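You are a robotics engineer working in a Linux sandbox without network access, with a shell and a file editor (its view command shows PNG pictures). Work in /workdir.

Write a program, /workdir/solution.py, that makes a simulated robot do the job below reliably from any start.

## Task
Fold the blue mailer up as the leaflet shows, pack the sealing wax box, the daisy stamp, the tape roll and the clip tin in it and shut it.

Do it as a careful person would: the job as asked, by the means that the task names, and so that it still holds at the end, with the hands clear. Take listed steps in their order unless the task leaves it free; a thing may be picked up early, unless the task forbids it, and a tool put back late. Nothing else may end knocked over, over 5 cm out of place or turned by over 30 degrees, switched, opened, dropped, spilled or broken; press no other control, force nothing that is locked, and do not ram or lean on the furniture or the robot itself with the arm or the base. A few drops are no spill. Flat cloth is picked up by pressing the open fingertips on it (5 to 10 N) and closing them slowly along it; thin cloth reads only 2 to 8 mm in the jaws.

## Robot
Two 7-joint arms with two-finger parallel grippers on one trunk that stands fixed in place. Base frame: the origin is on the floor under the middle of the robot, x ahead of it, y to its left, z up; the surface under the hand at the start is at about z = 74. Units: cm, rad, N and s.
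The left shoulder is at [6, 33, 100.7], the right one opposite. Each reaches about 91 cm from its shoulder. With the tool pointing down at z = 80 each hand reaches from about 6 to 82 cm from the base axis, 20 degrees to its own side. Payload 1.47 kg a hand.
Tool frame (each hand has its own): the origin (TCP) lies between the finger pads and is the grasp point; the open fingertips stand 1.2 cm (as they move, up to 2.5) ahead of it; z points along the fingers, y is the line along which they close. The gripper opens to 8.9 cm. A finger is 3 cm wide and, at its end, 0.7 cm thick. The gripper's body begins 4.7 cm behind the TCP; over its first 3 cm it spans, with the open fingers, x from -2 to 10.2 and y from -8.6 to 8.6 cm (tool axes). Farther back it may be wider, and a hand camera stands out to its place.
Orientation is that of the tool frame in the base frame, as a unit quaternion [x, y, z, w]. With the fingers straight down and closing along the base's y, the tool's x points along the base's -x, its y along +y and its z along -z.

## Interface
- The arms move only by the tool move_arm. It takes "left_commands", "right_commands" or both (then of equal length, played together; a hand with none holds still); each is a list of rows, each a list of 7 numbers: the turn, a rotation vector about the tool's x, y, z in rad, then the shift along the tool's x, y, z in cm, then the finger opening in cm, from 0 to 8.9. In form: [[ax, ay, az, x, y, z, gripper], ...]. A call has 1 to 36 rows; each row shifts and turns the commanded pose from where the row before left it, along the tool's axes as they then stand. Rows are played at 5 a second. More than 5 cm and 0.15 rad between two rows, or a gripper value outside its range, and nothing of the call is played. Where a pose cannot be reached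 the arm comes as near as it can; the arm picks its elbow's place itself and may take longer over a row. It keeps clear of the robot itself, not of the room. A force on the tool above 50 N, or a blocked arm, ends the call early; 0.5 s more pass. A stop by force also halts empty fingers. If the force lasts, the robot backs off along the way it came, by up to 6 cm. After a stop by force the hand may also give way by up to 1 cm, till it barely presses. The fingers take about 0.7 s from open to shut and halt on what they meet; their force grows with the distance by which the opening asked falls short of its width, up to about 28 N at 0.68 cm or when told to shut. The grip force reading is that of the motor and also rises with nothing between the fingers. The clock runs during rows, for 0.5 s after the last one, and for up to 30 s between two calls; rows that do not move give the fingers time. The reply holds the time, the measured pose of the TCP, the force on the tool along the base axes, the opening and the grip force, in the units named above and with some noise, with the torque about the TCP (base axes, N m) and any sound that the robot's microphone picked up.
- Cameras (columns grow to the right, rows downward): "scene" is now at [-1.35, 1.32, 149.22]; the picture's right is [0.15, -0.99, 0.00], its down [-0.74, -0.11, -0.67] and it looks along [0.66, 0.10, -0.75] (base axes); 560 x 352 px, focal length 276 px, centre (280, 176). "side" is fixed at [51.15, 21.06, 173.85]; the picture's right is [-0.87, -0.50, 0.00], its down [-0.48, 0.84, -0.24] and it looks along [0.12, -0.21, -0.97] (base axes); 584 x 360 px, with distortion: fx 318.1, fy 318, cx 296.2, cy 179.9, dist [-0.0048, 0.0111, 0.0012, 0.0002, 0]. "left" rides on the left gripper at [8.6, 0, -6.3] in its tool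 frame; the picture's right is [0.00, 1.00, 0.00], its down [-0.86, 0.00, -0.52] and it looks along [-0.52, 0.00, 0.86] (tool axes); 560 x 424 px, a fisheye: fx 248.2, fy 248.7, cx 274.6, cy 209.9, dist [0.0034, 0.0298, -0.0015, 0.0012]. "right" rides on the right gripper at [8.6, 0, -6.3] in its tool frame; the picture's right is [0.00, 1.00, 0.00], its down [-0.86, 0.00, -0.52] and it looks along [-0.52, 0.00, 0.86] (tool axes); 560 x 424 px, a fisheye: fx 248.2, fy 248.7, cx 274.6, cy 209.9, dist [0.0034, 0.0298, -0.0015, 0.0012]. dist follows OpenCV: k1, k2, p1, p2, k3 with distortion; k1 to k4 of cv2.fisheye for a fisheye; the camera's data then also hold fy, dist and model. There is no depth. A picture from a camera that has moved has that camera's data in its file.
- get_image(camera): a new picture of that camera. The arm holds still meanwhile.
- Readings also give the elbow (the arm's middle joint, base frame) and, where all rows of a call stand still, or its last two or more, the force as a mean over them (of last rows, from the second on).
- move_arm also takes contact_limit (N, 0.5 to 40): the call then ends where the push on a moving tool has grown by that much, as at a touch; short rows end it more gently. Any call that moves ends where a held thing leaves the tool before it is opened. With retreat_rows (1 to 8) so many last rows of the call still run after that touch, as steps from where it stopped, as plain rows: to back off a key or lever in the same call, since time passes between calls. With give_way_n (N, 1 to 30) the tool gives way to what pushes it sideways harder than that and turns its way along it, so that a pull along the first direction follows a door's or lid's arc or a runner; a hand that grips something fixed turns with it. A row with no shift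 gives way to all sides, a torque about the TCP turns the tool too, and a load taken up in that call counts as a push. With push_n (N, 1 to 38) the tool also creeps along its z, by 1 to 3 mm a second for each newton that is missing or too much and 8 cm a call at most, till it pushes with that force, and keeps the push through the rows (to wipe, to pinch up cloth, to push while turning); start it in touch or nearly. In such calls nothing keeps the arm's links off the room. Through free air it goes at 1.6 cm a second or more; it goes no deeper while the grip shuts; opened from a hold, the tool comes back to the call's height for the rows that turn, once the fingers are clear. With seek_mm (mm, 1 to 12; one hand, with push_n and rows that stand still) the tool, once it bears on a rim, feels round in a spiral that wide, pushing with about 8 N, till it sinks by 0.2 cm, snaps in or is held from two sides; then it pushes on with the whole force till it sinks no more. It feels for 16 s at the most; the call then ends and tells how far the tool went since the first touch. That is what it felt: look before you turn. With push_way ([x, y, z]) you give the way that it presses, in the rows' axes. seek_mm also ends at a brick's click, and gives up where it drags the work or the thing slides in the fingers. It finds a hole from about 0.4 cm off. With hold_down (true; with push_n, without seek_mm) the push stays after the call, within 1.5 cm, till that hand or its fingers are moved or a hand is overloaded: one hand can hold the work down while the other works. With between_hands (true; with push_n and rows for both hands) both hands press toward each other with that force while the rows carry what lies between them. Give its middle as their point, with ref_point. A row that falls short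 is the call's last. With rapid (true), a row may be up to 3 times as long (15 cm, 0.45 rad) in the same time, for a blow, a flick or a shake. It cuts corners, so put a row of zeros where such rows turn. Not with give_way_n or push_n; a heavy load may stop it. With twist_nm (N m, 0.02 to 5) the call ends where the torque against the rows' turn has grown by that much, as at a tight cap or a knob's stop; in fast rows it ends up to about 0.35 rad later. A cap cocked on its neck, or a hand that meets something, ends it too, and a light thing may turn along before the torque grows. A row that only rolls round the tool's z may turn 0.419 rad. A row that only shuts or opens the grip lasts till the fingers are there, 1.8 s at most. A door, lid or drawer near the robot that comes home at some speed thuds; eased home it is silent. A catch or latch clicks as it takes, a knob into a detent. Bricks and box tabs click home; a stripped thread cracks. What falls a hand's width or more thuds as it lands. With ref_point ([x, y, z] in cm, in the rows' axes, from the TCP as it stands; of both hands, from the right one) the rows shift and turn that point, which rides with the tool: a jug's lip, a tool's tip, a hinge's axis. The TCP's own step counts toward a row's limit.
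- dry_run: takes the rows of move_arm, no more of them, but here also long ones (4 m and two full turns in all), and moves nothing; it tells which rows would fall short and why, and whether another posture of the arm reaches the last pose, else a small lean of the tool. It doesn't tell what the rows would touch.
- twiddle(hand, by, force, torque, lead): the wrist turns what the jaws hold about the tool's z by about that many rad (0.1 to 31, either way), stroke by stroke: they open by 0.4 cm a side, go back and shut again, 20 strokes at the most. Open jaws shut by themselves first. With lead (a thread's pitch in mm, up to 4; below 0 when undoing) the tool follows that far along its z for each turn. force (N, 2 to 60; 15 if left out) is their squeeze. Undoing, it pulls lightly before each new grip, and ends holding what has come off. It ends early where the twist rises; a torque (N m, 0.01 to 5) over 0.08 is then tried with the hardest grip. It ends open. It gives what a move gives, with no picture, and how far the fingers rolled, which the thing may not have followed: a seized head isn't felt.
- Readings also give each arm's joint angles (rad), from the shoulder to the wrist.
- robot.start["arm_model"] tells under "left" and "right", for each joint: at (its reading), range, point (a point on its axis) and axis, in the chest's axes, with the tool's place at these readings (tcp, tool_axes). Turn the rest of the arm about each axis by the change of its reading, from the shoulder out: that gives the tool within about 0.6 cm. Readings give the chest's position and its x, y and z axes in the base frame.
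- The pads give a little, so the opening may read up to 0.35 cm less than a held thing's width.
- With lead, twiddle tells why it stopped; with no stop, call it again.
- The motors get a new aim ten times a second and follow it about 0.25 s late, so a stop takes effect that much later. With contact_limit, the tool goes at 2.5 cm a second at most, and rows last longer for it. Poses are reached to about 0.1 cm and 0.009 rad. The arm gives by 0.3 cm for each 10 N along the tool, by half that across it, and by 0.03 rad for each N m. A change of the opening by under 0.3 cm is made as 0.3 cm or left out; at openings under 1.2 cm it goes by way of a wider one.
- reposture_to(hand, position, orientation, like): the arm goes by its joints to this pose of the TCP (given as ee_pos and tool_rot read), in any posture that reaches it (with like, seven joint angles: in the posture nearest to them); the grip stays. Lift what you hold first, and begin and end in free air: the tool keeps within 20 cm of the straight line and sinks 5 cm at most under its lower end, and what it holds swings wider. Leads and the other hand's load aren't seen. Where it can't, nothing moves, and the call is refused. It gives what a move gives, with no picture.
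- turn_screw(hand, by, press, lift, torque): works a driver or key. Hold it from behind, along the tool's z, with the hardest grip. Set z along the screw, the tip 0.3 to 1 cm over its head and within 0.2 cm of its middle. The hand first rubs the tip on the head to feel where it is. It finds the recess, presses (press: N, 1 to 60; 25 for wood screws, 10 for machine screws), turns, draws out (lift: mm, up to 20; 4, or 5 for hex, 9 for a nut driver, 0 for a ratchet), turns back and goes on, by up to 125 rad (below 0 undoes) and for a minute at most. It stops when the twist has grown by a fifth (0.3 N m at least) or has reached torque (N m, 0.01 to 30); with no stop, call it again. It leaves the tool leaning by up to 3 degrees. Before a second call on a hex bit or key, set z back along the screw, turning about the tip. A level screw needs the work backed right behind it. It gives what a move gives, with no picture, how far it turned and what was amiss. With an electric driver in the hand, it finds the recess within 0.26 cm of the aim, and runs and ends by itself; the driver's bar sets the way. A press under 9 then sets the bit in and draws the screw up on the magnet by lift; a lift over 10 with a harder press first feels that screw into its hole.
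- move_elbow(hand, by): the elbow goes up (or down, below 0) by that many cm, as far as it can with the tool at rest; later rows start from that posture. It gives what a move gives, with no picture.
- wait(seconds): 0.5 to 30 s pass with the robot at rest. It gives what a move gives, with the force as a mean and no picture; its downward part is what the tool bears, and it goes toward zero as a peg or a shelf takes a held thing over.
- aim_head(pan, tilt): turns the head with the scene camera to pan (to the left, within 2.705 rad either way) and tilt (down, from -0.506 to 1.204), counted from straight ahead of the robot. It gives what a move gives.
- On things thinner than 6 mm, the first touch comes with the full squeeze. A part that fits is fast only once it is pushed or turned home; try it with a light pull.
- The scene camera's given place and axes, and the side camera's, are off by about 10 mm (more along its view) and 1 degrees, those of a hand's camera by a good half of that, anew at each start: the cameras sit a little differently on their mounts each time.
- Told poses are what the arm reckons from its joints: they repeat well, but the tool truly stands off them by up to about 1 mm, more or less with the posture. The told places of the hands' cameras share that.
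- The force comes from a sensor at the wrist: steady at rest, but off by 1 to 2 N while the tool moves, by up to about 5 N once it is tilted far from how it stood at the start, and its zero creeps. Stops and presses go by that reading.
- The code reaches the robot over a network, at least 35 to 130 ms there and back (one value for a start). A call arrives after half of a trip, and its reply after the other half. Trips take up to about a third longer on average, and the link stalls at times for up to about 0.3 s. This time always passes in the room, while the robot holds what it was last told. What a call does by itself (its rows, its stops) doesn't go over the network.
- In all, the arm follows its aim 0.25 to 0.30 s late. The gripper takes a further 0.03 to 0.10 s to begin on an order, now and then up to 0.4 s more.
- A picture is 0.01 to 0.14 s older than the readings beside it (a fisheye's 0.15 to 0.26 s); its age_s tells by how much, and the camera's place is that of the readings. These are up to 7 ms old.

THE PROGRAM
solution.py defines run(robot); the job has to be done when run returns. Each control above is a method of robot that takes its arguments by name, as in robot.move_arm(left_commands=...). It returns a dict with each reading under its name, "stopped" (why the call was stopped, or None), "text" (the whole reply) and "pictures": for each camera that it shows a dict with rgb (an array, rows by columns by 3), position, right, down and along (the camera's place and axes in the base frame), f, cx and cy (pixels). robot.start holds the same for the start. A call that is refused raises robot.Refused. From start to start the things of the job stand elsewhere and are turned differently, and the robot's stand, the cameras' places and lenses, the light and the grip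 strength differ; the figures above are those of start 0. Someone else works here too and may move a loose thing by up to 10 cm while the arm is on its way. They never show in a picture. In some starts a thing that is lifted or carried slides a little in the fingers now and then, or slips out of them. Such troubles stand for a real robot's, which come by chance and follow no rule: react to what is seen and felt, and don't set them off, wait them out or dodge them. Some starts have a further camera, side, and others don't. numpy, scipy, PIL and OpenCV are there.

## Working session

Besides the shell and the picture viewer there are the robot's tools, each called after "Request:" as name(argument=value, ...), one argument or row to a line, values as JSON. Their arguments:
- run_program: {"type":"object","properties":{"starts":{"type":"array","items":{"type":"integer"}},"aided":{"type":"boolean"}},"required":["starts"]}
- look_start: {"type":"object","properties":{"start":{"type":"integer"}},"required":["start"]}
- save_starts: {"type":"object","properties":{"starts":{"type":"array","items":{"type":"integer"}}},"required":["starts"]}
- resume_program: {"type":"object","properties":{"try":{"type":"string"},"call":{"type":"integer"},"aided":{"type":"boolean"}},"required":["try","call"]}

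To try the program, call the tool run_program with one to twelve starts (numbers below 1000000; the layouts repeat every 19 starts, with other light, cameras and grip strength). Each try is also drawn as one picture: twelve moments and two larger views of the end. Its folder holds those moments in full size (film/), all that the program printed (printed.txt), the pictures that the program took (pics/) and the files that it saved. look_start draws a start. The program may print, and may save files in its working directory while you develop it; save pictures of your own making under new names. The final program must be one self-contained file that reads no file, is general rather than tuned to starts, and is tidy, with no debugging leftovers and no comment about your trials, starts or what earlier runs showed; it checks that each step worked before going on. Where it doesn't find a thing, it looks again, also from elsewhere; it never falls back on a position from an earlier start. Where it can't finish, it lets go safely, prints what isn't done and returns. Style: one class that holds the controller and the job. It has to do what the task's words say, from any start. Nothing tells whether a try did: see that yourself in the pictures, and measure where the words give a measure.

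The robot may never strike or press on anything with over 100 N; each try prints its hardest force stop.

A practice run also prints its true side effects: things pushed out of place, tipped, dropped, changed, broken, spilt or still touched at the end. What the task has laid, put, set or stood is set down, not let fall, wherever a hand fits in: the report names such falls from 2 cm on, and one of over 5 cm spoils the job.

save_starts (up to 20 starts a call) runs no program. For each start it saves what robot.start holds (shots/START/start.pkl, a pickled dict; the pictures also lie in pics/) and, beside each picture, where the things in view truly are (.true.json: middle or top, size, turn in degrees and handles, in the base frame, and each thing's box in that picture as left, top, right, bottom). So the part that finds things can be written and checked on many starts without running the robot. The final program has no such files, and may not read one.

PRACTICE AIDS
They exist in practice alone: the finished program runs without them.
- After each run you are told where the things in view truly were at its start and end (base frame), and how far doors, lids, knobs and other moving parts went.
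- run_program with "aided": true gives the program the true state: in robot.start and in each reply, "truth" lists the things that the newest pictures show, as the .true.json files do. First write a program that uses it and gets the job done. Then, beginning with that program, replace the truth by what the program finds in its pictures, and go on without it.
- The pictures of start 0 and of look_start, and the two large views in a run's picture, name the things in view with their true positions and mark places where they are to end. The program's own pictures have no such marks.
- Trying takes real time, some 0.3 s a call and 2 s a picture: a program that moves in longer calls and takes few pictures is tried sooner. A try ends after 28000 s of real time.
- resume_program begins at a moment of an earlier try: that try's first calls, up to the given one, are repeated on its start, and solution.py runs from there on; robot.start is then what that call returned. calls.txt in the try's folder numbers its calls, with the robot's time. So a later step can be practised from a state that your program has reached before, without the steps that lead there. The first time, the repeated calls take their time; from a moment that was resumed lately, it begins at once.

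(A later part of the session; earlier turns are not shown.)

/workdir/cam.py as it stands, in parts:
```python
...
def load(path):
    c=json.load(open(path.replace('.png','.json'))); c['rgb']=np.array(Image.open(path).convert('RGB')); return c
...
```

```bash
cd /workdir && cat opt.py fake.py kin.py model.py
```

```text
"""chooses the arm posture for each move: python3 opt.py [keys]"""
import sys,os,pickle,numpy as np,runpy,inspect
os.environ['OMP_NUM_THREADS']='1'
from scipy.spatial.transform import Rotation as Rot
from kin import *
from multiprocessing import Pool
np.set_printoptions(precision=2,suppress=True,linewidth=200)
A=arms(0)
class Rec:
    class Refused(Exception): pass
    def __init__(s,edge,Y):
        st=pickle.load(open('/workdir/shots/0/start.pkl','rb')); s.edge=edge; s.Y=Y; s.box=[edge+12,Y+1,12]; s.seg=[]; s.cur={}
        s.g={h:8.9 for h in A}; s.cmd={h:A[h].fk(np.array(st[h+'_joint angles']))[:2] for h in A}; s.start=s.reply()
    def reply(s):
        r={'stopped':None,'text':'heard: click, click','clock':0,'pictures':{},'truth':[{'name':'blue mailer','centre':[s.box[0],s.box[1],74.1],'yaw':s.box[2]-90,'tilt':0}]}
        for h in A:
            p,M=s.cmd[h]; r.update({h+'_ee_pos':list(p),h+'_tool_rot':list(Rot.from_matrix(M).as_quat()),h+'_wrist_force':[0,0,0],h+'_finger_gap':s.g[h],h+'_gripper_force':0,h+'_joint angles':[0]*7})
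        return r
    def move_arm(s,left_commands=None,right_commands=None,**kw):
        st=inspect.stack(0); names=[f.function for f in st]
        for h,rows in (('left',left_commands),('right',right_commands)):
            p,M=s.cmd[h]
            for r in rows or []:
                p=p+M@np.array(r[3:6]); M=M@Rot.from_rotvec(r[:3]).as_matrix(); s.g[h]=r[6]
                if np.abs(r[:6]).max()>1e-6 and h in s.cur: s.cur[h].append((p,M))
                if 'feel_edge' in names and 'contact_limit' in kw and p[0]>s.edge-1.1: break
            s.cmd[h]=(p,M)
        fr=[f.frame.f_locals for f in st if f.function in('place','carry') and 'x' in f.frame.f_locals]
        if fr: s.box=[fr[0]['x'],fr[0]['y'],fr[0]['th']]
        if 'fold_front' in names: s.box[1]=s.Y+1.1
        return s.reply()
    def reposture_to(s,hand,position,orientation,like):
        key=[f.frame.f_locals['key'] for f in inspect.stack(0) if f.function=='ready'][0]
        s.cmd[hand]=(np.array(position,float),Rot.from_quat(orientation).as_matrix()); s.cur[hand]=[s.cmd[hand]]; s.seg.append((key,hand,s.cur[hand],s.Y))
        return s.reply()
    def get_image(s,camera): return {'truth':s.reply()['truth']}
    def wait(s,seconds): return s.reply()
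def track(h,like,path,Y):
    a=A[h]; q,e,r=a.ik(like,*path[0],100); o=dict(lim=9,sig=9,err=max(e,20*r),wall=-99,inner=99,low=999,j6=9)
    for i in range(1,len(path)):
        (p0,M0),(p,M)=path[i-1],path[i]; w=Rot.from_matrix(M0.T@M).as_rotvec()
        for t in (.5,1): q,e,r=a.ik(q,p0+(p-p0)*t,M0@Rot.from_rotvec(w*t).as_matrix(),12)
        c,N,P,X=a.fk(q); J=np.vstack([np.cross(X,c-P).T/30,X.T]); sg=1 if h=='left' else -1
        o['sig']=min(o['sig'],np.linalg.svd(J,compute_uv=False)[-1]); o['lim']=min(o['lim'],np.minimum(q-a.rng[:,0],a.rng[:,1]-q).min()); o['err']=max(o['err'],e,20*r)
        o['wall']=max(o['wall'],P[3,1]+7-max(Y+45,59)); o['inner']=min(o['inner'],sg*P[3,1]); o['low']=min(o['low'],P[3,2]); o['j6']=min(o['j6'],q[5])
        if o['err']>2: break
    return o,q
def solve(arg):
    (key,h),paths,park,old=arg; rng=np.random.default_rng(0); cand={}; park=np.array(park)
    for i in range(150):
        q,e,r=A[h].ik(park+rng.normal(size=7)*[.6,.4,.6,.3,.9,.3,.9],*paths[0][0][0],60)
        if e>.1 or r>.01 or q[5]<0.05: continue
        k=(round(A[h].fk(q)[2][3,1]/4),); d=np.linalg.norm(q-park)
        if k not in cand or d<cand[k][0]: cand[k]=(d,q)
    res=[]
    for d,q in cand.values():
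        os_=[]; back=0
        for p,Y in paths:
            o,q1=track(h,q,p,Y); os_.append(o); back=max(back,np.abs(q1-park).max())
            if o['err']>2: break
        o={k:(max if k in('err','wall') else min)(x[k] for x in os_) for k in os_[0]}
        sc=min(o['sig'],.2)*10+min(o['lim'],.5)*3-o['err']-max(0,o['wall'])*.3-max(0,(22 if h=='left' else 12)-o['inner'])*.1-max(0,98-o['low'])*.1-.12*d-.12*back+min(o['j6'],.3)
        res.append((sc,q,o,back))
    if not res: return (key,h),None
    sc,q,o,back=max(res,key=lambda r:r[0])
    print(f"{key:9s}{h[0]} sc {sc:.1f} {q} "+' '.join(f'{k} {v:.2f}' for k,v in o.items())+f' back {back:.1f}',flush=True)
    return (key,h),tuple(float(v) for v in np.round(q,2))
if __name__=='__main__':
    os.chdir('/workdir/tmp'); G=runpy.run_path('/workdir/solution.py'); S={}
    for edge,Y in ((48.5,21),(46,12),(46,27),(52,16),(52,27)):
        f=Rec(edge,Y); G['run'](f)
        for key,h,path,Y in f.seg:
            if key!='park' and (len(sys.argv)<2 or key in sys.argv[1:]):
                l=S.setdefault((key,h),[])
                if not any(len(p)==len(path) and np.linalg.norm(p[-1][0]-path[-1][0])<2 and np.linalg.norm(p[0][0]-path[0][0])<2 for p,_ in l): l.append((path,Y))
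    out=dict(G['POSTURE'])
    with Pool(os.cpu_count()) as P_: out.update({k:v for k,v in P_.map(solve,[(k,v,G['PARK'][k[1]][2],out.get(k)) for k,v in S.items()],1) if v})
    open('/workdir/post.py','w').write('POSTURE = {\n'+''.join(f"    ({k!r}, {h[0].upper()}): {v},\n" for (k,h),v in out.items())+'}\n')
"""kinematics-only robot: python3 fake.py edge Y"""
import sys,os,pickle,numpy as np,runpy,inspect
from scipy.spatial.transform import Rotation as Rot
from kin import *
np.set_printoptions(precision=1,suppress=True,linewidth=200)
class Fake:
    class Refused(Exception): pass
    def __init__(s,edge,Y,noise=0,seed=0):
        s.A=arms(0); st=pickle.load(open('/workdir/shots/0/start.pkl','rb')); s.edge=edge; s.Y=Y
        s.q={h:np.array(st[h+'_joint angles']) for h in s.A}; s.g={h:8.9 for h in s.A}; s.box=[60,Y,10]; s.t=0; s.stat={}
        s.cmd={h:s.A[h].fk(s.q[h])[:2] for h in s.A}; s.start=s.reply(); s.rng=np.random.default_rng(seed); s.noise=noise
    def reply(s):
        r={'stopped':None,'text':'','clock':s.t,'pictures':{},'truth':[{'name':'blue mailer','centre':[s.box[0],s.box[1],74.1],'yaw':s.box[2]-90,'tilt':0}]}
        for h in s.A:
            p,M=s.cmd[h]; r.update({h+'_ee_pos':list(p),h+'_tool_rot':list(Rot.from_matrix(M).as_quat()),h+'_wrist_force':[0,0,0],h+'_finger_gap':s.g[h],h+'_gripper_force':0,h+'_joint angles':list(np.round(s.q[h],2))})
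        return r
    def who(s):
        fr=[f for f in inspect.stack(0) if f.filename.endswith('solution.py')]; i=[f.function for f in fr].index('main')
        return fr[i-1].function if fr[i-1].function!='place' else 'place', fr[i].lineno, fr[i].frame.f_lasti, fr[i-1].frame.f_locals
    def move_arm(s,left_commands=None,right_commands=None,**kw):
        name,line,li,loc=s.who()
        for h,rows in (('left',left_commands),('right',right_commands)):
            if not rows: continue
            p,M=s.cmd[h]; q=s.q[h]; A=s.A[h]; d=s.stat.setdefault((line,li,name,h),dict(q0=q.copy(),j6=[9,-9],lim=9,err=0,speed=0,ymax=-99))
            for r in rows:
                q0=q
                for j in range(2):
                    p=p+M@np.array(r[3:6])/2; M=M@Rot.from_rotvec(np.array(r[:3])/2).as_matrix(); q,e,a=A.ik(q,p,M)
                P=A.fk(q)[2]; d['ymax']=max(d['ymax'],P[4:,1].max())
                d['j6']=[min(d['j6'][0],q[5]),max(d['j6'][1],q[5])]; d['lim']=min(d['lim'],np.minimum(q-A.rng[:,0],A.rng[:,1]-q).min()); d['err']=max(d['err'],e,a*20); d['speed']=max(d['speed'],np.abs(q-q0).max()); s.g[h]=r[6]
                if name=='feel_edge' and 'contact_limit' in kw and p[0]>s.edge-1.1: break
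            s.cmd[h]=(p,M); s.q[h]=q; d['q1']=q
        s.t+=0.5+0.2*len(left_commands or right_commands)
        if name in('place','carry') and 'x' in loc or name=='place':
            fr=[f.frame.f_locals for f in inspect.stack(0) if f.function in('place','carry') and 'x' in f.frame.f_locals]
            if fr: s.box=[fr[0]['x'],fr[0]['y'],fr[0]['th']]
        return s.reply()
    def reposture_to(s,hand,position,orientation,like):
        M=Rot.from_quat(orientation).as_matrix(); s.q[hand]=s.A[hand].ik(np.array(like)+s.rng.normal(size=7)*s.noise,np.array(position),M,100)[0]; s.cmd[hand]=(np.array(position,float),M); s.t+=3
        return s.reply()
    def get_image(s,camera): return {'truth':s.reply()['truth']}
    def wait(s,seconds): s.t+=seconds; return s.reply()
if __name__=='__main__':
    os.chdir('/workdir/tmp'); f=Fake(float(sys.argv[1]),float(sys.argv[2]))
    runpy.run_path('/workdir/solution.py')['run'](f)
    for (line,li,name,h),d in f.stat.items():
        if name=='park': continue
        bad=d['lim']<0.25 or d['err']>0.2 or d['speed']>0.6 or d['j6'][0]<0.15
        if bad or len(sys.argv)>3: print(f"{name:14s}{h[0]} J6 {np.array(d['j6'])} lim {d['lim']:.2f} err {d['err']:.1f} speed {d['speed']:.2f} ymax {d['ymax']-f.Y:.0f} {d['q1']}")
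    print('time',f.t)
import numpy as np, pickle
from scipy.spatial.transform import Rotation as Rot
class Arm:
    def __init__(s, m, chest=(0,0,100.7)):
        s.q0=np.array(m['at']); s.rng=np.array(m['range']); s.pt=np.array(m['point'])+chest; s.ax=np.array(m['axis']); s.ax/=np.linalg.norm(s.ax,axis=1)[:,None]
        s.tcp=np.array(m['tcp'])+chest; s.M=Rot.from_matrix(np.array(m['tool_axes']).T).as_matrix()
    def fk(s,q):
        Rm=np.eye(3); t=np.zeros(3); P=[];A=[]
        for i in range(7):
            p=Rm@s.pt[i]+t; a=Rm@s.ax[i]; P.append(p); A.append(a)
            th=q[i]-s.q0[i]; K=np.array([[0,-a[2],a[1]],[a[2],0,-a[0]],[-a[1],a[0],0]]); Q=np.eye(3)+np.sin(th)*K+(1-np.cos(th))*K@K
            Rm=Q@Rm; t=Q@(t-p)+p
        return Rm@s.tcp+t, Rm@s.M, np.array(P), np.array(A)
    def ik(s,q,p,M,it=30):
        q=np.array(q,float)
        for k in range(it):
            c,N,P,A=s.fk(q)
            e=np.r_[(p-c)/30,Rot.from_matrix(M@N.T).as_rotvec()]
            if np.linalg.norm(e)<1e-3: break
            J=np.vstack([np.cross(A,c-P).T/30,A.T])
            m=np.minimum(q-s.rng[:,0],s.rng[:,1]-q); w=np.clip(m/0.4,0.05,1)
            d=w*((J*w).T@np.linalg.solve((J*w)@(J*w).T+2e-3*np.eye(6),e))
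            q=np.clip(q+d*min(1,0.3/np.abs(d).max()),s.rng[:,0],s.rng[:,1])
        c,N,P,A=s.fk(q)
        return q,np.linalg.norm(p-c),Rot.from_matrix(M@N.T).magnitude()
def arms(start=0):
    st=pickle.load(open(f'/workdir/shots/{start}/start.pkl','rb'))
    return {h:Arm(st['arm_model'][h]) for h in ('left','right')}
import numpy as np, cv2
from scipy.spatial.transform import Rotation as Rot
def tipz(g): return 1.2 - 4.204 + np.sqrt(5.5 ** 2 - (3.5465 - (8.89 - g) / 2) ** 2)
def rect(u0,u1,v0,v1): return [(u0,v0),(u1,v0),(u1,v1),(u0,v1)]
# name: parent, point on hinge, outward direction, outline
P = {'base': (None,(0,0),(1,0),rect(-5.6,5.6,-9.08,9.08)),
 'front': ('base',(-5.6,0),(-1,0),rect(-11.2,-5.6,-8.84,8.84)),
 'back': ('base',(5.6,0),(1,0),rect(5.6,11.2,-8.84,8.84)),
 'lid': ('back',(11.2,0),(1,0),rect(11.2,21.8,-8.0,8.0)),
 'tuck': ('lid',(21.8,0),(1,0),[(21.8,-7.65),(24.6,-7.65),(26.2,-7),(26.9,-5.4),(26.9,5.4),(26.2,7),(24.6,7.65),(21.8,7.65)])}
for s,n in ((1,'L'),(-1,'R')):
    for t,w,m in ((-1,'front','f'),(1,'back','b')):
        P['ear'+m+n]=(w,(0,s*8.84),(0,s),[(t*u,s*v) for u,v in [(5.8,8.84),(11,8.84),(11,11.2),(9.5,13.8),(5.8,13.8)]])
    P['outer'+n]=('base',(0,s*9.08),(0,s),rect(-5.55,5.55,s*9.08,s*14.78))
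    P['top'+n]=('outer'+n,(0,s*14.78),(0,s),rect(-5.4,5.4,s*14.78,s*15.26))
    P['inner'+n]=('top'+n,(0,s*15.26),(0,s),[(-5.3,s*15.26),(5.3,s*15.26),(5,s*20.7),(-5,s*20.7)])
    P['wing'+n]=('lid',(0,s*7.9),(0,s),[(u,s*v) for u,v in [(11.35,7.9),(11.6,9),(12.3,10.1),(13.3,11.1),(14.6,12),(16,12.8),(19.75,12.8),(21.4,7.9)]])
def frames(ang):
    F={}
    for n,(par,p,d,_) in P.items():
        if par is None: F[n]=np.eye(4); F[n][2,3]=0.09; continue
        M=Rot.from_rotvec(np.radians(ang.get(n,0))*np.cross([*d,0],[0,0,1])).as_matrix(); T=np.eye(4); T[:3,:3]=M; q=np.array([*p,0.]); T[:3,3]=q-M@q
        F[n]=F[par]@T
    return F
def box(lo,hi,d=0.35):
    ax=[np.linspace(a,b,max(2,int(abs(b-a)/d)+2)) for a,b in zip(lo,hi)]
    G=np.stack(np.meshgrid(*ax,indexing='ij'),-1); m=np.ones(G.shape[:3],bool); m[1:-1,1:-1,1:-1]=False
    return G[m]
def bar(a,b,r,d=0.35):
    a,b=np.array(a,float),np.array(b,float); B=box(-np.array(r),np.array(r),d)
    return np.concatenate([B+a+(b-a)*t for t in np.linspace(0,1,int(np.linalg.norm(b-a)/0.6)+2)])
_G={}
def gripper(g):
    if g in _G: return _G[g]
    t=tipz(g); o={}
    for s,n in ((1,'+'),(-1,'-')):
        o['pad'+n]=np.r_[box((-1.5,s*g/2,t-3.8),(1.5,s*(g/2+.55),t),.2),box((-1.5,s*(g/2+.55),t-4.3),(1.5,s*(g/2+1.1),t-1),.2)]
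        o['link'+n]=np.r_[bar((0,s*(g/2+.7),t-4.5),(0,s*(g/2+2.4),t-5.9),(.8,.5,.5)),bar((0,s*(g/2+2.4),t-5.9),(0,s*(g/2+4.2),t-6.6),(.8,.5,.5)),bar((0,s*(g/2+3.6),t-6.6),(0,s*3.5,-8),(.8,.5,.5))]
    o['body']=np.r_[box((-2.7,-4.7,-8),(2.7,4.7,-4.7)),box((-3.3,-5.3,-14),(3.3,5.3,-8))]
    o['box']=box((-6,-2,-14),(-3.4,2,-8))
    o['cam']=np.r_[box((7.7,-1.3,-9.5),(10.3,1.3,-6.3)),bar((3,0,-11.8),(9,0,-9),(.5,1,.5))]
    a,z=np.meshgrid(np.linspace(0,6.28,50),np.linspace(-28,-14,28)); o['wrist']=np.c_[4.2*np.cos(a.ravel()),4.2*np.sin(a.ravel()),z.ravel()]
    _G[g]=o; return o
def polydist(q,poly):
    poly=np.array(poly,float); a=poly; b=np.roll(poly,-1,0); e=b-a
    w=q[:,None]-a; t=np.clip((w*e).sum(-1)/(e*e).sum(-1),0,1); d=np.linalg.norm(w-t[...,None]*e,axis=-1).min(1)
    c=e[:,0]*w[...,1]-e[:,1]*w[...,0]; ins=(c>=0).all(1)|(c<=0).all(1)
    return np.where(ins,0,d)
def parts(tip,M,g,at=(0,0,0)):
    p=np.asarray(tip,float)-M@(np.asarray(at,float)+[0,0,tipz(g)])
    return {k:v@M.T+p for k,v in gripper(g).items()}
def check(ang,*tools,lim=1.0,skip=(),edge=-3.5):
    F=frames(ang); out=[]; PP=[parts(*t) for t in tools]
    for i,G in enumerate(PP):
        for k,pts in G.items():
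            m=pts[:,0]>edge
            if m.any() and pts[m,2].min()<lim*0.5 and not k.startswith('pad'): out.append(f'{i}{k}/table {pts[m,2].min():.1f}')
            for n,T in F.items():
                if n in skip: continue
                q=(pts-T[:3,3])@T[:3,:3]; m=abs(q[:,2])<lim
                if not m.any(): continue
                d=np.hypot(polydist(q[m,:2],P[n][3]),q[m,2]).min()
                if d<lim:
                    ins=polydist(q[:,:2],P[n][3])==0; z=q[ins,2]
                    if len(z) and z.min()<0<z.max():
                        pen=np.array([-polyedge(q[abs(q[:,2])<.2,:2],P[n][3]),min(-z.min(),z.max())]); out.append(f'{i}{k}/{n} X{abs(pen).min():.1f}')
                    else: out.append(f'{i}{k}/{n} {d:.1f}')
    if len(PP)==2:
        from scipy.spatial import cKDTree
        d=cKDTree(np.concatenate(list(PP[0].values()))).query(np.concatenate(list(PP[1].values()))[::3])[0].min()
        out.append(f'hands {d:.1f}')
    return ', '.join(out)
def polyedge(q,poly):
    if not len(q): return 0
    c=np.array(poly,np.float32); return max(0,max(cv2.pointPolygonTest(c,(float(a),float(b)),True) for a,b in q[::3]))
def draw(ang,*tools,s=7,size=300):
    F=frames(ang); ims=[]
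    for A in (np.array([[0,-1,0],[-1,0,0.]]),np.array([[0,-1,0],[0,0,-1.]]),np.array([[1,0,0],[0,0,-1.]])):
        im=np.full((size,size,3),255,np.uint8); c=np.array([size/2,size*(.55 if A[1,2]==0 else .85)])
        for t,col in zip(tools,((60,60,200),(60,160,60))):
            for k,pts in parts(*t).items():
                q=(pts@A.T*s+c).astype(int); q=q[((q>=0)&(q<size)).all(1)]; im[q[:,1],q[:,0]]=(0,0,0) if k.startswith('pad') else col
        for n,T in F.items():
            q=np.c_[np.array(P[n][3]),np.zeros(len(P[n][3]))]@T[:3,:3].T+T[:3,3]
            cv2.polylines(im,[(q@A.T*s+c).astype(np.int32)],True,(200,80,0),1,cv2.LINE_AA)
        ims.append(im)
    return np.hstack(ims)
rad, deg = np.radians, np.degrees
sin = lambda a: np.sin(rad(a)); cos = lambda a: np.cos(rad(a))
Rx=lambda a: Rot.from_euler('x',a,degrees=True).as_matrix()
Ry=lambda a: Rot.from_euler('y',a,degrees=True).as_matrix()
Rz=lambda a: Rot.from_euler('z',a,degrees=True).as_matrix()
D = np.diag([1., -1., -1.])
def lean(az, tilt, yaw=None):
    return Rz(az) @ Ry(-tilt) @ Rz((az if yaw is None else yaw) - az) @ D
def corner(M,d):
    e=M.T@(np.asarray(d,float)/np.linalg.norm(d)); return (1.5*np.tanh(8*e[0]),0.45*np.tanh(4*e[1]),0)
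def on(ang,n,u,v,side=-1):
    T=frames(ang)[n]; return (T@[u,v,side*.09,1])[:3], -side*T[:3,2]
_C={}
def clear(ang,tool,target=(),other=None,edge=-3.5,cap=2.5):
    tip,M,g,at=tool
    if g not in _C:
        G=gripper(g); _C[g]=(np.concatenate([G[k][::3] for k in G if k.startswith('pad')]),np.concatenate([G[k][::5] for k in G if not k.startswith('pad')]))
    p=np.asarray(tip,float)-M@(np.asarray(at,float)+[0,0,tipz(g)]); pad,rest=[x@M.T+p for x in _C[g]]; both=np.r_[pad,rest]
    best=min(cap,rest[rest[:,0]>edge,2].min(initial=9),pad[:,2].min()+.8); pen=0
    for n,T in frames(ang).items():
        if n=='base' or abs(T[2,2])>.999: continue
        q=((rest if n in target else both)-T[:3,3])@T[:3,:3]; m=abs(q[:,2])<best
        if m.any(): best=min(best,np.hypot(polydist(q[m,:2],P[n][3]),q[m,2]).min())
        if n in target:
            q=(pad-T[:3,3])@T[:3,:3]; m=polydist(q[:,:2],P[n][3])==0
            if m.any(): pen=max(pen,min(q[m,2].max(),-q[m,2].min()))
    if other is not None: best=min(best,other.query(rest[::2])[0].min()-1)
    return best-4*max(0,pen-.15)
def tree(t):
    from scipy.spatial import cKDTree
    return cKDTree(np.concatenate(list(parts(*t).values()))[::2])
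def table(ang,p,d,target,azs,tilts,yaws,other=None,g=0):
    for yaw in yaws:
        print(f'  yaw{yaw:5d} '+' | '.join(' '.join(f'{max(-.9,clear(ang,(p,M,g,corner(M,d)),target,other)):4.1f}' for M in [lean(a,t,yaw) for t in tilts]) for a in azs))
```

View /workdir/start0/pics/000_scene.png

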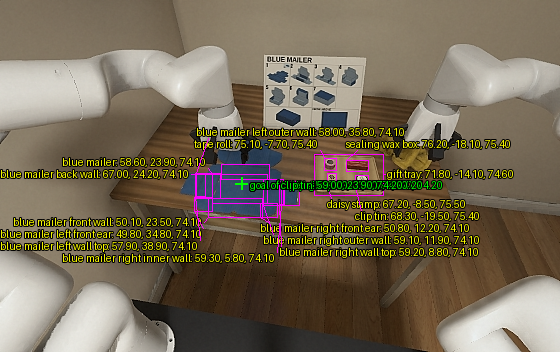

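```bash
cd /workdir && cat runs/026_start12/log.txt | cut -c1-220 | head -70; cat mont.py cam.py; python3 -c "
import json;d=json.load(open('shots/0/pics/000_scene.true.json'))
for t in d['things']: print({k:v for k,v in t.items() if k!='box'})"
```

```text
#0 locate [59.  17.5 74. ] 18.0 tilt 0 clock 0.0
reposture left [1.07, -0.426, -0.398, 2.105, -0.162, 1.435, -2.417]
  -> [-0.056, -0.4, -0.026, 2.224, -0.007, 1.318, -0.079] 3.4
reposture right [1.426, -0.471, -0.848, 2.101, -0.354, 1.379, -2.435]
  -> [0.681, -0.054, -0.106, 1.892, -0.007, 1.304, 0.052] 7.0
#4 !! stopped in row 16 (right hand): the force on the tool changed by as much as was asked; the commanded pose now lies on the row's line, as far along as the tool got
#4 resync right 9.33 0.003 [0.543, 0.367, -0.063, 2.29, 0.051, 0.489, -1.131]
edge 47.77 [-0.9, -0.2, 0.4]
#7 pressed: L [-0.2 12.6 0.5] F[-3.2 1.7 9.4] R [0.6 -12.8 1.0] F[-2.0 0.7 5.0] | [0.0 0.0 0.1] y0 t0  
#8 dragged: L [0.7 12.5 0.5] F[1.4 -2.4 7.5] R [0.3 -12.8 1.0] F[1.0 -0.2 5.9] | [1.4 -0.5 0.1] y5 t0  
#10 locate [50.7 24.7 74. ] -3.0 tilt 0 clock 26.3
#12 held: L [7.9 2.9 0.7] F[-3.4 0.5 13.0] g0.0 J[0.2 0.8 -0.2 1.5 0.1 1.2 -0.0] R [-11.2 -3.6 -2.5] F[-1.4 0.8 -0.1] g0.0 J[1.8 1.0 -0.7 1.9 0.5 0.1 0.6] | [0.2 0.0 0.1] y0 t0  
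#13 arc: L [8.1 2.9 0.7] F[-0.9 -0.5 12.8] g0.0 J[0.2 0.8 -0.2 1.5 0.1 1.2 -0.0] R [5.8 -3.5 13.8] F[-2.1 -0.4 -0.2] g0.0 J[1.7 0.9 -0.9 1.8 0.4 -0.1 0.5] | [6.1 -0.1 5.7] y1 t91 back 91, front 7 
#14 back: L [8.1 2.9 0.7] F[-1.7 -0.4 13.0] R [-17.4 -13.7 13.1] F[-0.3 0.6 -0.1] | [1.6 -0.1 3.5] y1 t37 back 38, front 1 
#15 released: L [10.7 2.9 22.5] F[0.3 0.0 0.6] R [-17.4 -13.7 13.2] F[-0.5 0.4 0.0] | [1.6 -0.1 3.5] y1 t37  
reposture right [2.513, 0.154, -2.021, 1.899, 0.148, 1.309, -0.075]
  -> [0.628, -0.054, -0.058, 1.89, -0.002, 1.306, 0.047] 46.3
#19 held: L [-1.2 -5.1 0.8] F[-4.6 -0.5 17.3] g0.0 J[1.5 1.1 -1.0 2.8 -0.0 -1.0 -0.4] R [17.7 -19.3 11.4] F[-1.1 1.5 0.4] g0.0 J[0.3 0.8 -0.1 1.5 1.6 1.1 -0.7] | [0.4 -0.2 0.1] y1 t0 back 34 
#20 in: L [-1.2 -5.1 0.8] F[-4.3 -0.3 17.2] g0.0 J[1.5 1.1 -1.0 2.8 -0.0 -1.0 -0.4] R [17.6 -10.7 5.2] F[-1.5 1.6 0.5] g0.0 J[0.4 1.1 -0.0 1.3 1.6 1.0 -0.7] | [0.4 -0.2 0.1] y1 t1  
#21 arc 90: L [-1.2 -5.1 0.8] F[-4.2 -0.3 17.0] R [7.1 -7.1 6.6] F[-0.2 0.7 2.0] | [0.3 -0.1 0.5] y1 t8 Rlid wing 1, back 87 
#22 arc 161: L [-1.2 -5.1 0.8] F[-5.2 0.2 17.1] R [3.7 -5.4 2.7] F[12.0 -2.1 8.7] | [0.3 -0.1 0.1] y1 t0 Rback ear -17, lid -19, back 147 
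#23 held: L [-1.3 -5.0 0.8] F[-5.9 0.6 17.5] R [3.2 -5.3 2.6] F[8.5 -1.8 7.7] | [0.2 -0.1 0.1] y1 t0 Rback ear -28, lid -26, back 151 
#24 back: L [-1.4 -5.0 0.7] F[-7.8 0.9 17.1] R [10.1 -19.9 5.9] F[-1.6 1.5 0.5] | [0.1 0.0 0.6] y1 t10 back 84, Rback ear -14, lid -11 
#25 released: L [-7.4 -2.3 13.9] F[0.1 0.5 -1.4] R [2.4 -26.3 19.9] F[-1.5 1.4 0.5] | [0.2 0.0 0.1] y1 t0 back 79 
#26 untilted: L [-3.0 -2.0 20.0] F[0.2 0.0 0.2] g0.0 J[1.1 0.8 -1.4 1.6 -2.3 -1.4 1.1] R [2.4 -26.3 19.9] F[-1.4 1.5 0.6] g0.0 J[0.3 0.3 -0.1 2.1 1.4 1.3 -0.8] | [0.2 0.0 0.1] y1 t0  
reposture left [1.026, 0.71, -1.761, 1.763, -2.443, -1.546, 2.325]
  -> [-0.061, -0.4, -0.017, 2.22, -0.007, 1.321, -0.077] 103.2
#29 locate [50.9 24.7 74. ] -2.0 tilt 0 clock 103.2
#31 held: L [0.7 3.2 0.7] F[-5.9 0.3 17.5] g0.0 J[-0.1 0.3 0.1 2.3 0.5 0.6 1.1] | [0.1 0.0 0.1] y0 t0 Lback ear -15 
#33 arc: L [1.0 4.7 0.2] F[-0.7 0.7 14.6] g0.0 J[-0.1 0.3 0.1 2.3 0.5 0.6 1.1] R [-1.7 -4.1 2.3] F[-6.1 -3.2 9.6] g0.0 J[0.7 0.8 0.3 1.6 -0.8 0.6 1.2] | [0.5 0.0 0.1] y2 t0 front 146, Rfront ear -17, Lfront ear -17 
#34 held: L [1.0 3.3 0.7] F[0.1 0.8 14.1] R [-3.0 -4.6 1.8] F[-5.1 -3.1 9.5] | [0.6 0.0 0.1] y2 t0 Rfront ear -21, Lfront ear -21 
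#35 back: L [1.0 3.3 0.7] F[-0.8 1.1 14.4] R [-12.3 -9.7 11.1] F[-0.3 0.6 -0.1] | [0.6 0.0 0.1] y2 t0 front 87, Lfront ear -9, Rfront ear -9 
#37 locate [51.3 24.7 74. ] 0.0 tilt 0 clock 136.0
#39 pressed: L [0.4 12.8 0.4] F[-3.4 -0.9 11.9] R [0.3 -12.8 1.0] F[-2.4 -0.8 7.1] | [0.1 0.1 0.1] y0 t0  
#40 dragged: L [0.5 13.1 0.4] F[-3.4 2.8 11.0] R [0.5 -12.6 1.0] F[1.1 3.0 5.4] | [0.4 0.4 0.1] y1 t0  
#42 locate [51.2 24.1 74. ] -3.0 tilt 0 clock 146.0
#44 held: L [0.2 3.3 0.7] F[-5.5 -0.1 17.7] g0.0 J[-0.1 0.3 0.1 2.2 0.6 0.6 1.1] | [0.0 0.0 0.1] y0 t0  
#45 locate [51.2 24.1 74. ] -3.0 tilt 0 clock 154.3
#46 at ear: R [8.3 -11.9 2.0] F[-1.4 1.9 0.7] g0.0 J[-0.2 1.2 0.9 1.5 0.1 0.5 0.3] | [0.1 0.2 0.1] y0 t0 Rback ear -10, back 86 
#47 earbR 160: R [3.0 -5.8 1.4] F[-1.3 1.0 0.7] | [0.1 0.2 0.1] y0 t0 Rback ear 157, back 81 
#49 back: R [-0.8 -14.4 12.6] F[-0.8 1.2 0.7] | [0.1 0.2 0.1] y0 t0 back 80, Rback ear 89 
#50 locate [51.3 24.3 74. ] -3.0 tilt 0 clock 168.5
#51 at ear: R [-8.8 -12.2 1.9] F[-0.7 1.0 0.0] g0.0 J[0.7 0.5 0.2 2.2 -0.2 -0.0 1.1] | [0.0 0.0 0.1] y0 t0  
#52 earfR 160: R [-2.9 -6.2 1.7] F[-0.0 0.5 0.2] | [0.1 0.0 0.1] y1 t0 Rfront ear 159, front 83 
#54 back: R [0.9 -14.2 12.5] F[-0.4 0.8 0.0] | [0.1 0.0 0.1] y1 t0 front 81 
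#55 locate [51.4 24.3 74. ] -2.0 tilt 0 clock 181.1
#57 front up: L [0.4 3.2 0.7] F[-1.1 2.3 14.5] R [-6.6 -4.6 3.5] F[-3.0 0.6 0.2] | [0.2 0.0 0.1] y1 t0 front 92, Rfront ear 92 
#58 out: L [0.4 3.2 0.7] F[-0.9 2.5 14.6] R [-12.2 -9.6 11.0] F[-0.2 0.2 -0.1] | [0.2 0.0 0.1] y1 t0 front 88 
#60 back up: L [0.4 3.3 0.7] F[-1.4 4.9 14.7] R [7.6 -7.3 5.4] F[4.2 -8.6 3.2] | [0.3 0.1 0.1] y2 t0 Rlid wing -0, back 92, lid -17 
#61 out: L [0.4 3.4 0.7] F[-0.6 4.9 14.0] R [2.6 -26.4 19.8] F[-1.5 1.3 0.5] | [0.4 0.2 0.1] y3 t0 back 88, lid -12 
#62 locate [51.8 24.5 74. ] 1.0 tilt 0 clock 197.0
#63 under: R [-5.6 -13.2 -3.0] F[-0.2 0.2 -0.4] g0.0 J[-1.6 -0.8 2.5 2.0 -0.5 0.2 1.6] | [0.0 0.0 0.1] y0 t0  
#64 wing: R [-5.5 -10.3 3.1] F[-0.1 -1.2 0.2] | [0.4 -0.2 0.1] y3 t0 Router 90 
#65 K0: R [-5.4 -10.1 8.6] F[0.1 -0.2 -0.4] | [0.4 -0.2 0.1] y3 t0 Rinner 2, Rwall top 3, Router 89 
   gap 0.0 22.8
#66 K1: R [-5.0 -9.5 9.3] F[-0.9 0.9 0.4] | [0.4 -0.2 0.1] y3 t0 Rinner 3, Rwall top 4, Router 90 
   gap 0.0 22.7
#67 K2: R [-0.7 -9.3 7.8] F[-1.3 0.6 1.8] | [0.4 -0.2 0.1] y3 t0 Rinner 13, Rwall top 26, back 87, Rback ear 91 
   gap 4.49 0.1
#68 K3: R [-0.8 -7.9 6.6] F[-1.4 1.1 1.5] | [0.4 -0.2 0.1] y3 t0 Rwall top 54 
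   gap 4.49 0.5
#69 resync right 0.30 0.047 [-1.742, -1.203, 1.904, 1.328, -1.649, -0.908, 3.065]
#69 K4: R [-0.5 -7.5 5.8] F[0.0 0.7 0.8] | [0.4 -0.2 0.1] y3 t0 Rwall top 83, Rinner 8, Rback ear 90 
   gap 4.49 0.7
#70 !! right hand out of reach, approached as far as the arm can: row 1 (row 1: joint 7 at its end (1 is at the shoulder); short by 0.6 cm and 0.122 rad)
#70 resync right 1.60 0.361 [-1.74, -1.203, 1.906, 1.332, -1.648, -0.906, 3.061]
#70 STOP: L [0.3 2.9 0.7] F[1.9 2.0 13.1] g0.0 J[-0.1 0.3 0.1 2.2 0.6 0.6 1.0] R [-0.4 -7.5 5.6] F[-0.3 0.5 0.6] g4.0 J[-1.7 -1.2 1.9 1.3 -1.6 -0.9 3.1] | [0.4 -0.2 0.1] y3 t0 Rwall top 86 
import sys,glob,os
from PIL import Image, ImageDraw
def latest(): return sorted(glob.glob('/workdir/runs/*'),key=lambda p:int(os.path.basename(p).split('_')[0]))[-1]
if __name__=='__main__':
    a=sys.argv[1:]
    run=latest()
    if a and a[0].startswith('r='): run=sorted(glob.glob(f'/workdir/runs/{int(a[0][2:]):03d}_*'))[0]; a=a[1:]
    fs=sorted(f for f in glob.glob(run+'/pics/*.png') if not os.path.basename(f).startswith('000'))
    if a: fs=[f for f in fs if any(k in os.path.basename(f) for k in a)]
    fs=fs[-9:]
    n=len(fs); cols=3 if n>4 else min(n,2)
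    W,H=560,(424 if any('left' in f or 'right' in f for f in fs) else 360)
    M=Image.new('RGB',(W*cols,H*((n+cols-1)//cols)))
    for i,f in enumerate(fs):
        im=Image.open(f).convert('RGB')
        if 'left' in f or 'right' in f: im=im.rotate(180)
        im=im.point(lambda v:int(255*(v/255)**0.8))
        ImageDraw.Draw(im).text((5,5),os.path.basename(f),fill=(255,255,0)); M.paste(im,((i%cols)*W,(i//cols)*H))
    M.save('/workdir/tmp/a.png'); print(run,[os.path.basename(f) for f in fs])
import numpy as np, cv2, json
from PIL import Image
def load(path):
    c=json.load(open(path.replace('.png','.json'))); c['rgb']=np.array(Image.open(path).convert('RGB')); return c
def project(c,P):
    P=np.asarray(P,float); d=P-np.array(c['position'])
    x,y,z=d@np.array(c['right']),d@np.array(c['down']),d@np.array(c['along'])
    f=c['f'];fy=c.get('fy',f)
    if c.get('model')=='fisheye':
        r=np.hypot(x,y)+1e-9; t=np.arctan2(r,z); k=c['dist']; t2=t*t
        td=t*(1+t2*(k[0]+t2*(k[1]+t2*(k[2]+t2*k[3])))); u=x/r*td; v=y/r*td
    else:
        u=x/z; v=y/z
        if 'dist' in c:
            k1,k2,p1,p2,k3=c['dist']; r2=u*u+v*v; s=1+r2*(k1+r2*(k2+r2*k3))
            u,v=u*s+2*p1*u*v+p2*(r2+2*u*u), v*s+p1*(r2+2*v*v)+2*p2*u*v
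    return np.stack([c['cx']+f*u,c['cy']+fy*v],-1)
def rectify(c,o,yaw,xr,yr,z,res=20):
    xs=np.arange(xr[1],xr[0],-1/res); ys=np.arange(yr[1],yr[0],-1/res)
    X,Y=np.meshgrid(xs,ys,indexing='ij'); ca,sa=np.cos(yaw),np.sin(yaw)
    P=np.stack([o[0]+ca*X-sa*Y,o[1]+sa*X+ca*Y,np.full_like(X,z)],-1)
    uv=project(c,P).astype(np.float32)
    return cv2.remap(c['rgb'],uv[...,0],uv[...,1],cv2.INTER_CUBIC)
{'name': 'blue mailer', 'centre': [58.6, 23.9, 74.1], 'size': [18.1, 11.2, 0.2], 'yaw': -88.0, 'tilt': 0, 'foot_top_z': [74.0, 74.2]}
{'name': 'sealing wax box', 'centre': [76.2, -18.1, 75.4], 'size': [8.0, 3.2, 2.0], 'yaw': -88.0, 'tilt': 0, 'foot_top_z': [74.4, 76.4]}
{'name': 'blue mailer inside', 'top': [59.0, 23.9, 74.2], 'size': [14.2, 8.6], 'yaw': -88.0}
{'name': 'daisy stamp', 'centre': [67.2, -8.5, 75.5], 'size': [4.0, 3.0, 2.2], 'yaw': 179.0, 'tilt': 0, 'foot_top_z': [74.4, 76.6]}
{'name': 'tape roll', 'centre': [75.1, -7.7, 75.4], 'size': [4.2, 4.0, 2.0], 'yaw': -174.0, 'tilt': 0, 'foot_top_z': [74.4, 76.4]}
{'name': 'clip tin', 'centre': [68.3, -19.5, 75.4], 'size': [4.3, 4.3, 2.0], 'yaw': -159.0, 'tilt': 0, 'foot_top_z': [74.4, 76.4]}
{'name': 'blue mailer front wall', 'centre': [50.1, 23.5, 74.1], 'moves': 'turns', 'axis': [-0.04, 1.0, 0.0], 'pivot': [53.0, 23.6, 74.1], 'now': 0.0, 'shut_open': [90.0, 0.0]}
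{'name': 'blue mailer right front ear', 'centre': [50.8, 12.2, 74.1], 'handles': [[51.2, 10.3, 74.1]], 'moves': 'turns', 'axis': [-1.0, -0.04, 0.0], 'pivot': [50.4, 14.7, 74.1], 'now': -0.0, 'shut_open': [90.0, 0.0]}
{'name': 'blue mailer left front ear', 'centre': [49.8, 34.8, 74.1], 'handles': [[50.1, 36.7, 74.1]], 'moves': 'turns', 'axis': [1.0, 0.04, 0.0], 'pivot': [49.7, 32.3, 74.1], 'now': -0.0, 'shut_open': [90.0, 0.0]}
{'name': 'blue mailer right outer wall', 'centre': [59.1, 11.9, 74.1], 'moves': 'turns', 'axis': [-1.0, -0.04, 0.0], 'pivot': [58.9, 14.8, 74.1], 'now': -0.0, 'shut_open': [90.0, 0.0]}
{'name': 'blue mailer left outer wall', 'centre': [58.0, 35.8, 74.1], 'moves': 'turns', 'axis': [1.0, 0.04, 0.0], 'pivot': [58.2, 32.9, 74.1], 'now': -0.0, 'shut_open': [90.0, 0.0]}
{'name': 'blue mailer right wall top', 'centre': [59.2, 8.8, 74.1], 'moves': 'turns', 'axis': [-1.0, -0.04, 0.0], 'pivot': [59.2, 9.1, 74.1], 'now': 0.0, 'shut_open': [90.0, 0.0]}
{'name': 'blue mailer back wall', 'centre': [67.0, 24.2, 74.1], 'moves': 'turns', 'axis': [0.04, -1.0, 0.0], 'pivot': [64.1, 24.1, 74.1], 'now': -0.0, 'shut_open': [90.0, 0.0]}
{'name': 'blue mailer left wall top', 'centre': [57.9, 38.9, 74.1], 'moves': 'turns', 'axis': [1.0, 0.04, 0.0], 'pivot': [57.9, 38.6, 74.1], 'now': 0.0, 'shut_open': [90.0, 0.0]}
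{'name': 'gift tray', 'centre': [71.8, -14.1, 74.6], 'size': [19.0, 24.0, 1.2], 'yaw': -174.0, 'tilt': 0, 'foot_top_z': [74.0, 75.2]}
{'name': 'blue mailer right inner wall', 'centre': [59.3, 5.8, 74.1], 'handles': [[59.4, 3.8, 74.1]], 'moves': 'turns', 'axis': [-1.0, -0.04, 0.0], 'pivot': [59.2, 8.6, 74.1], 'now': 0.0, 'shut_open': [90.0, 0.0]}
```

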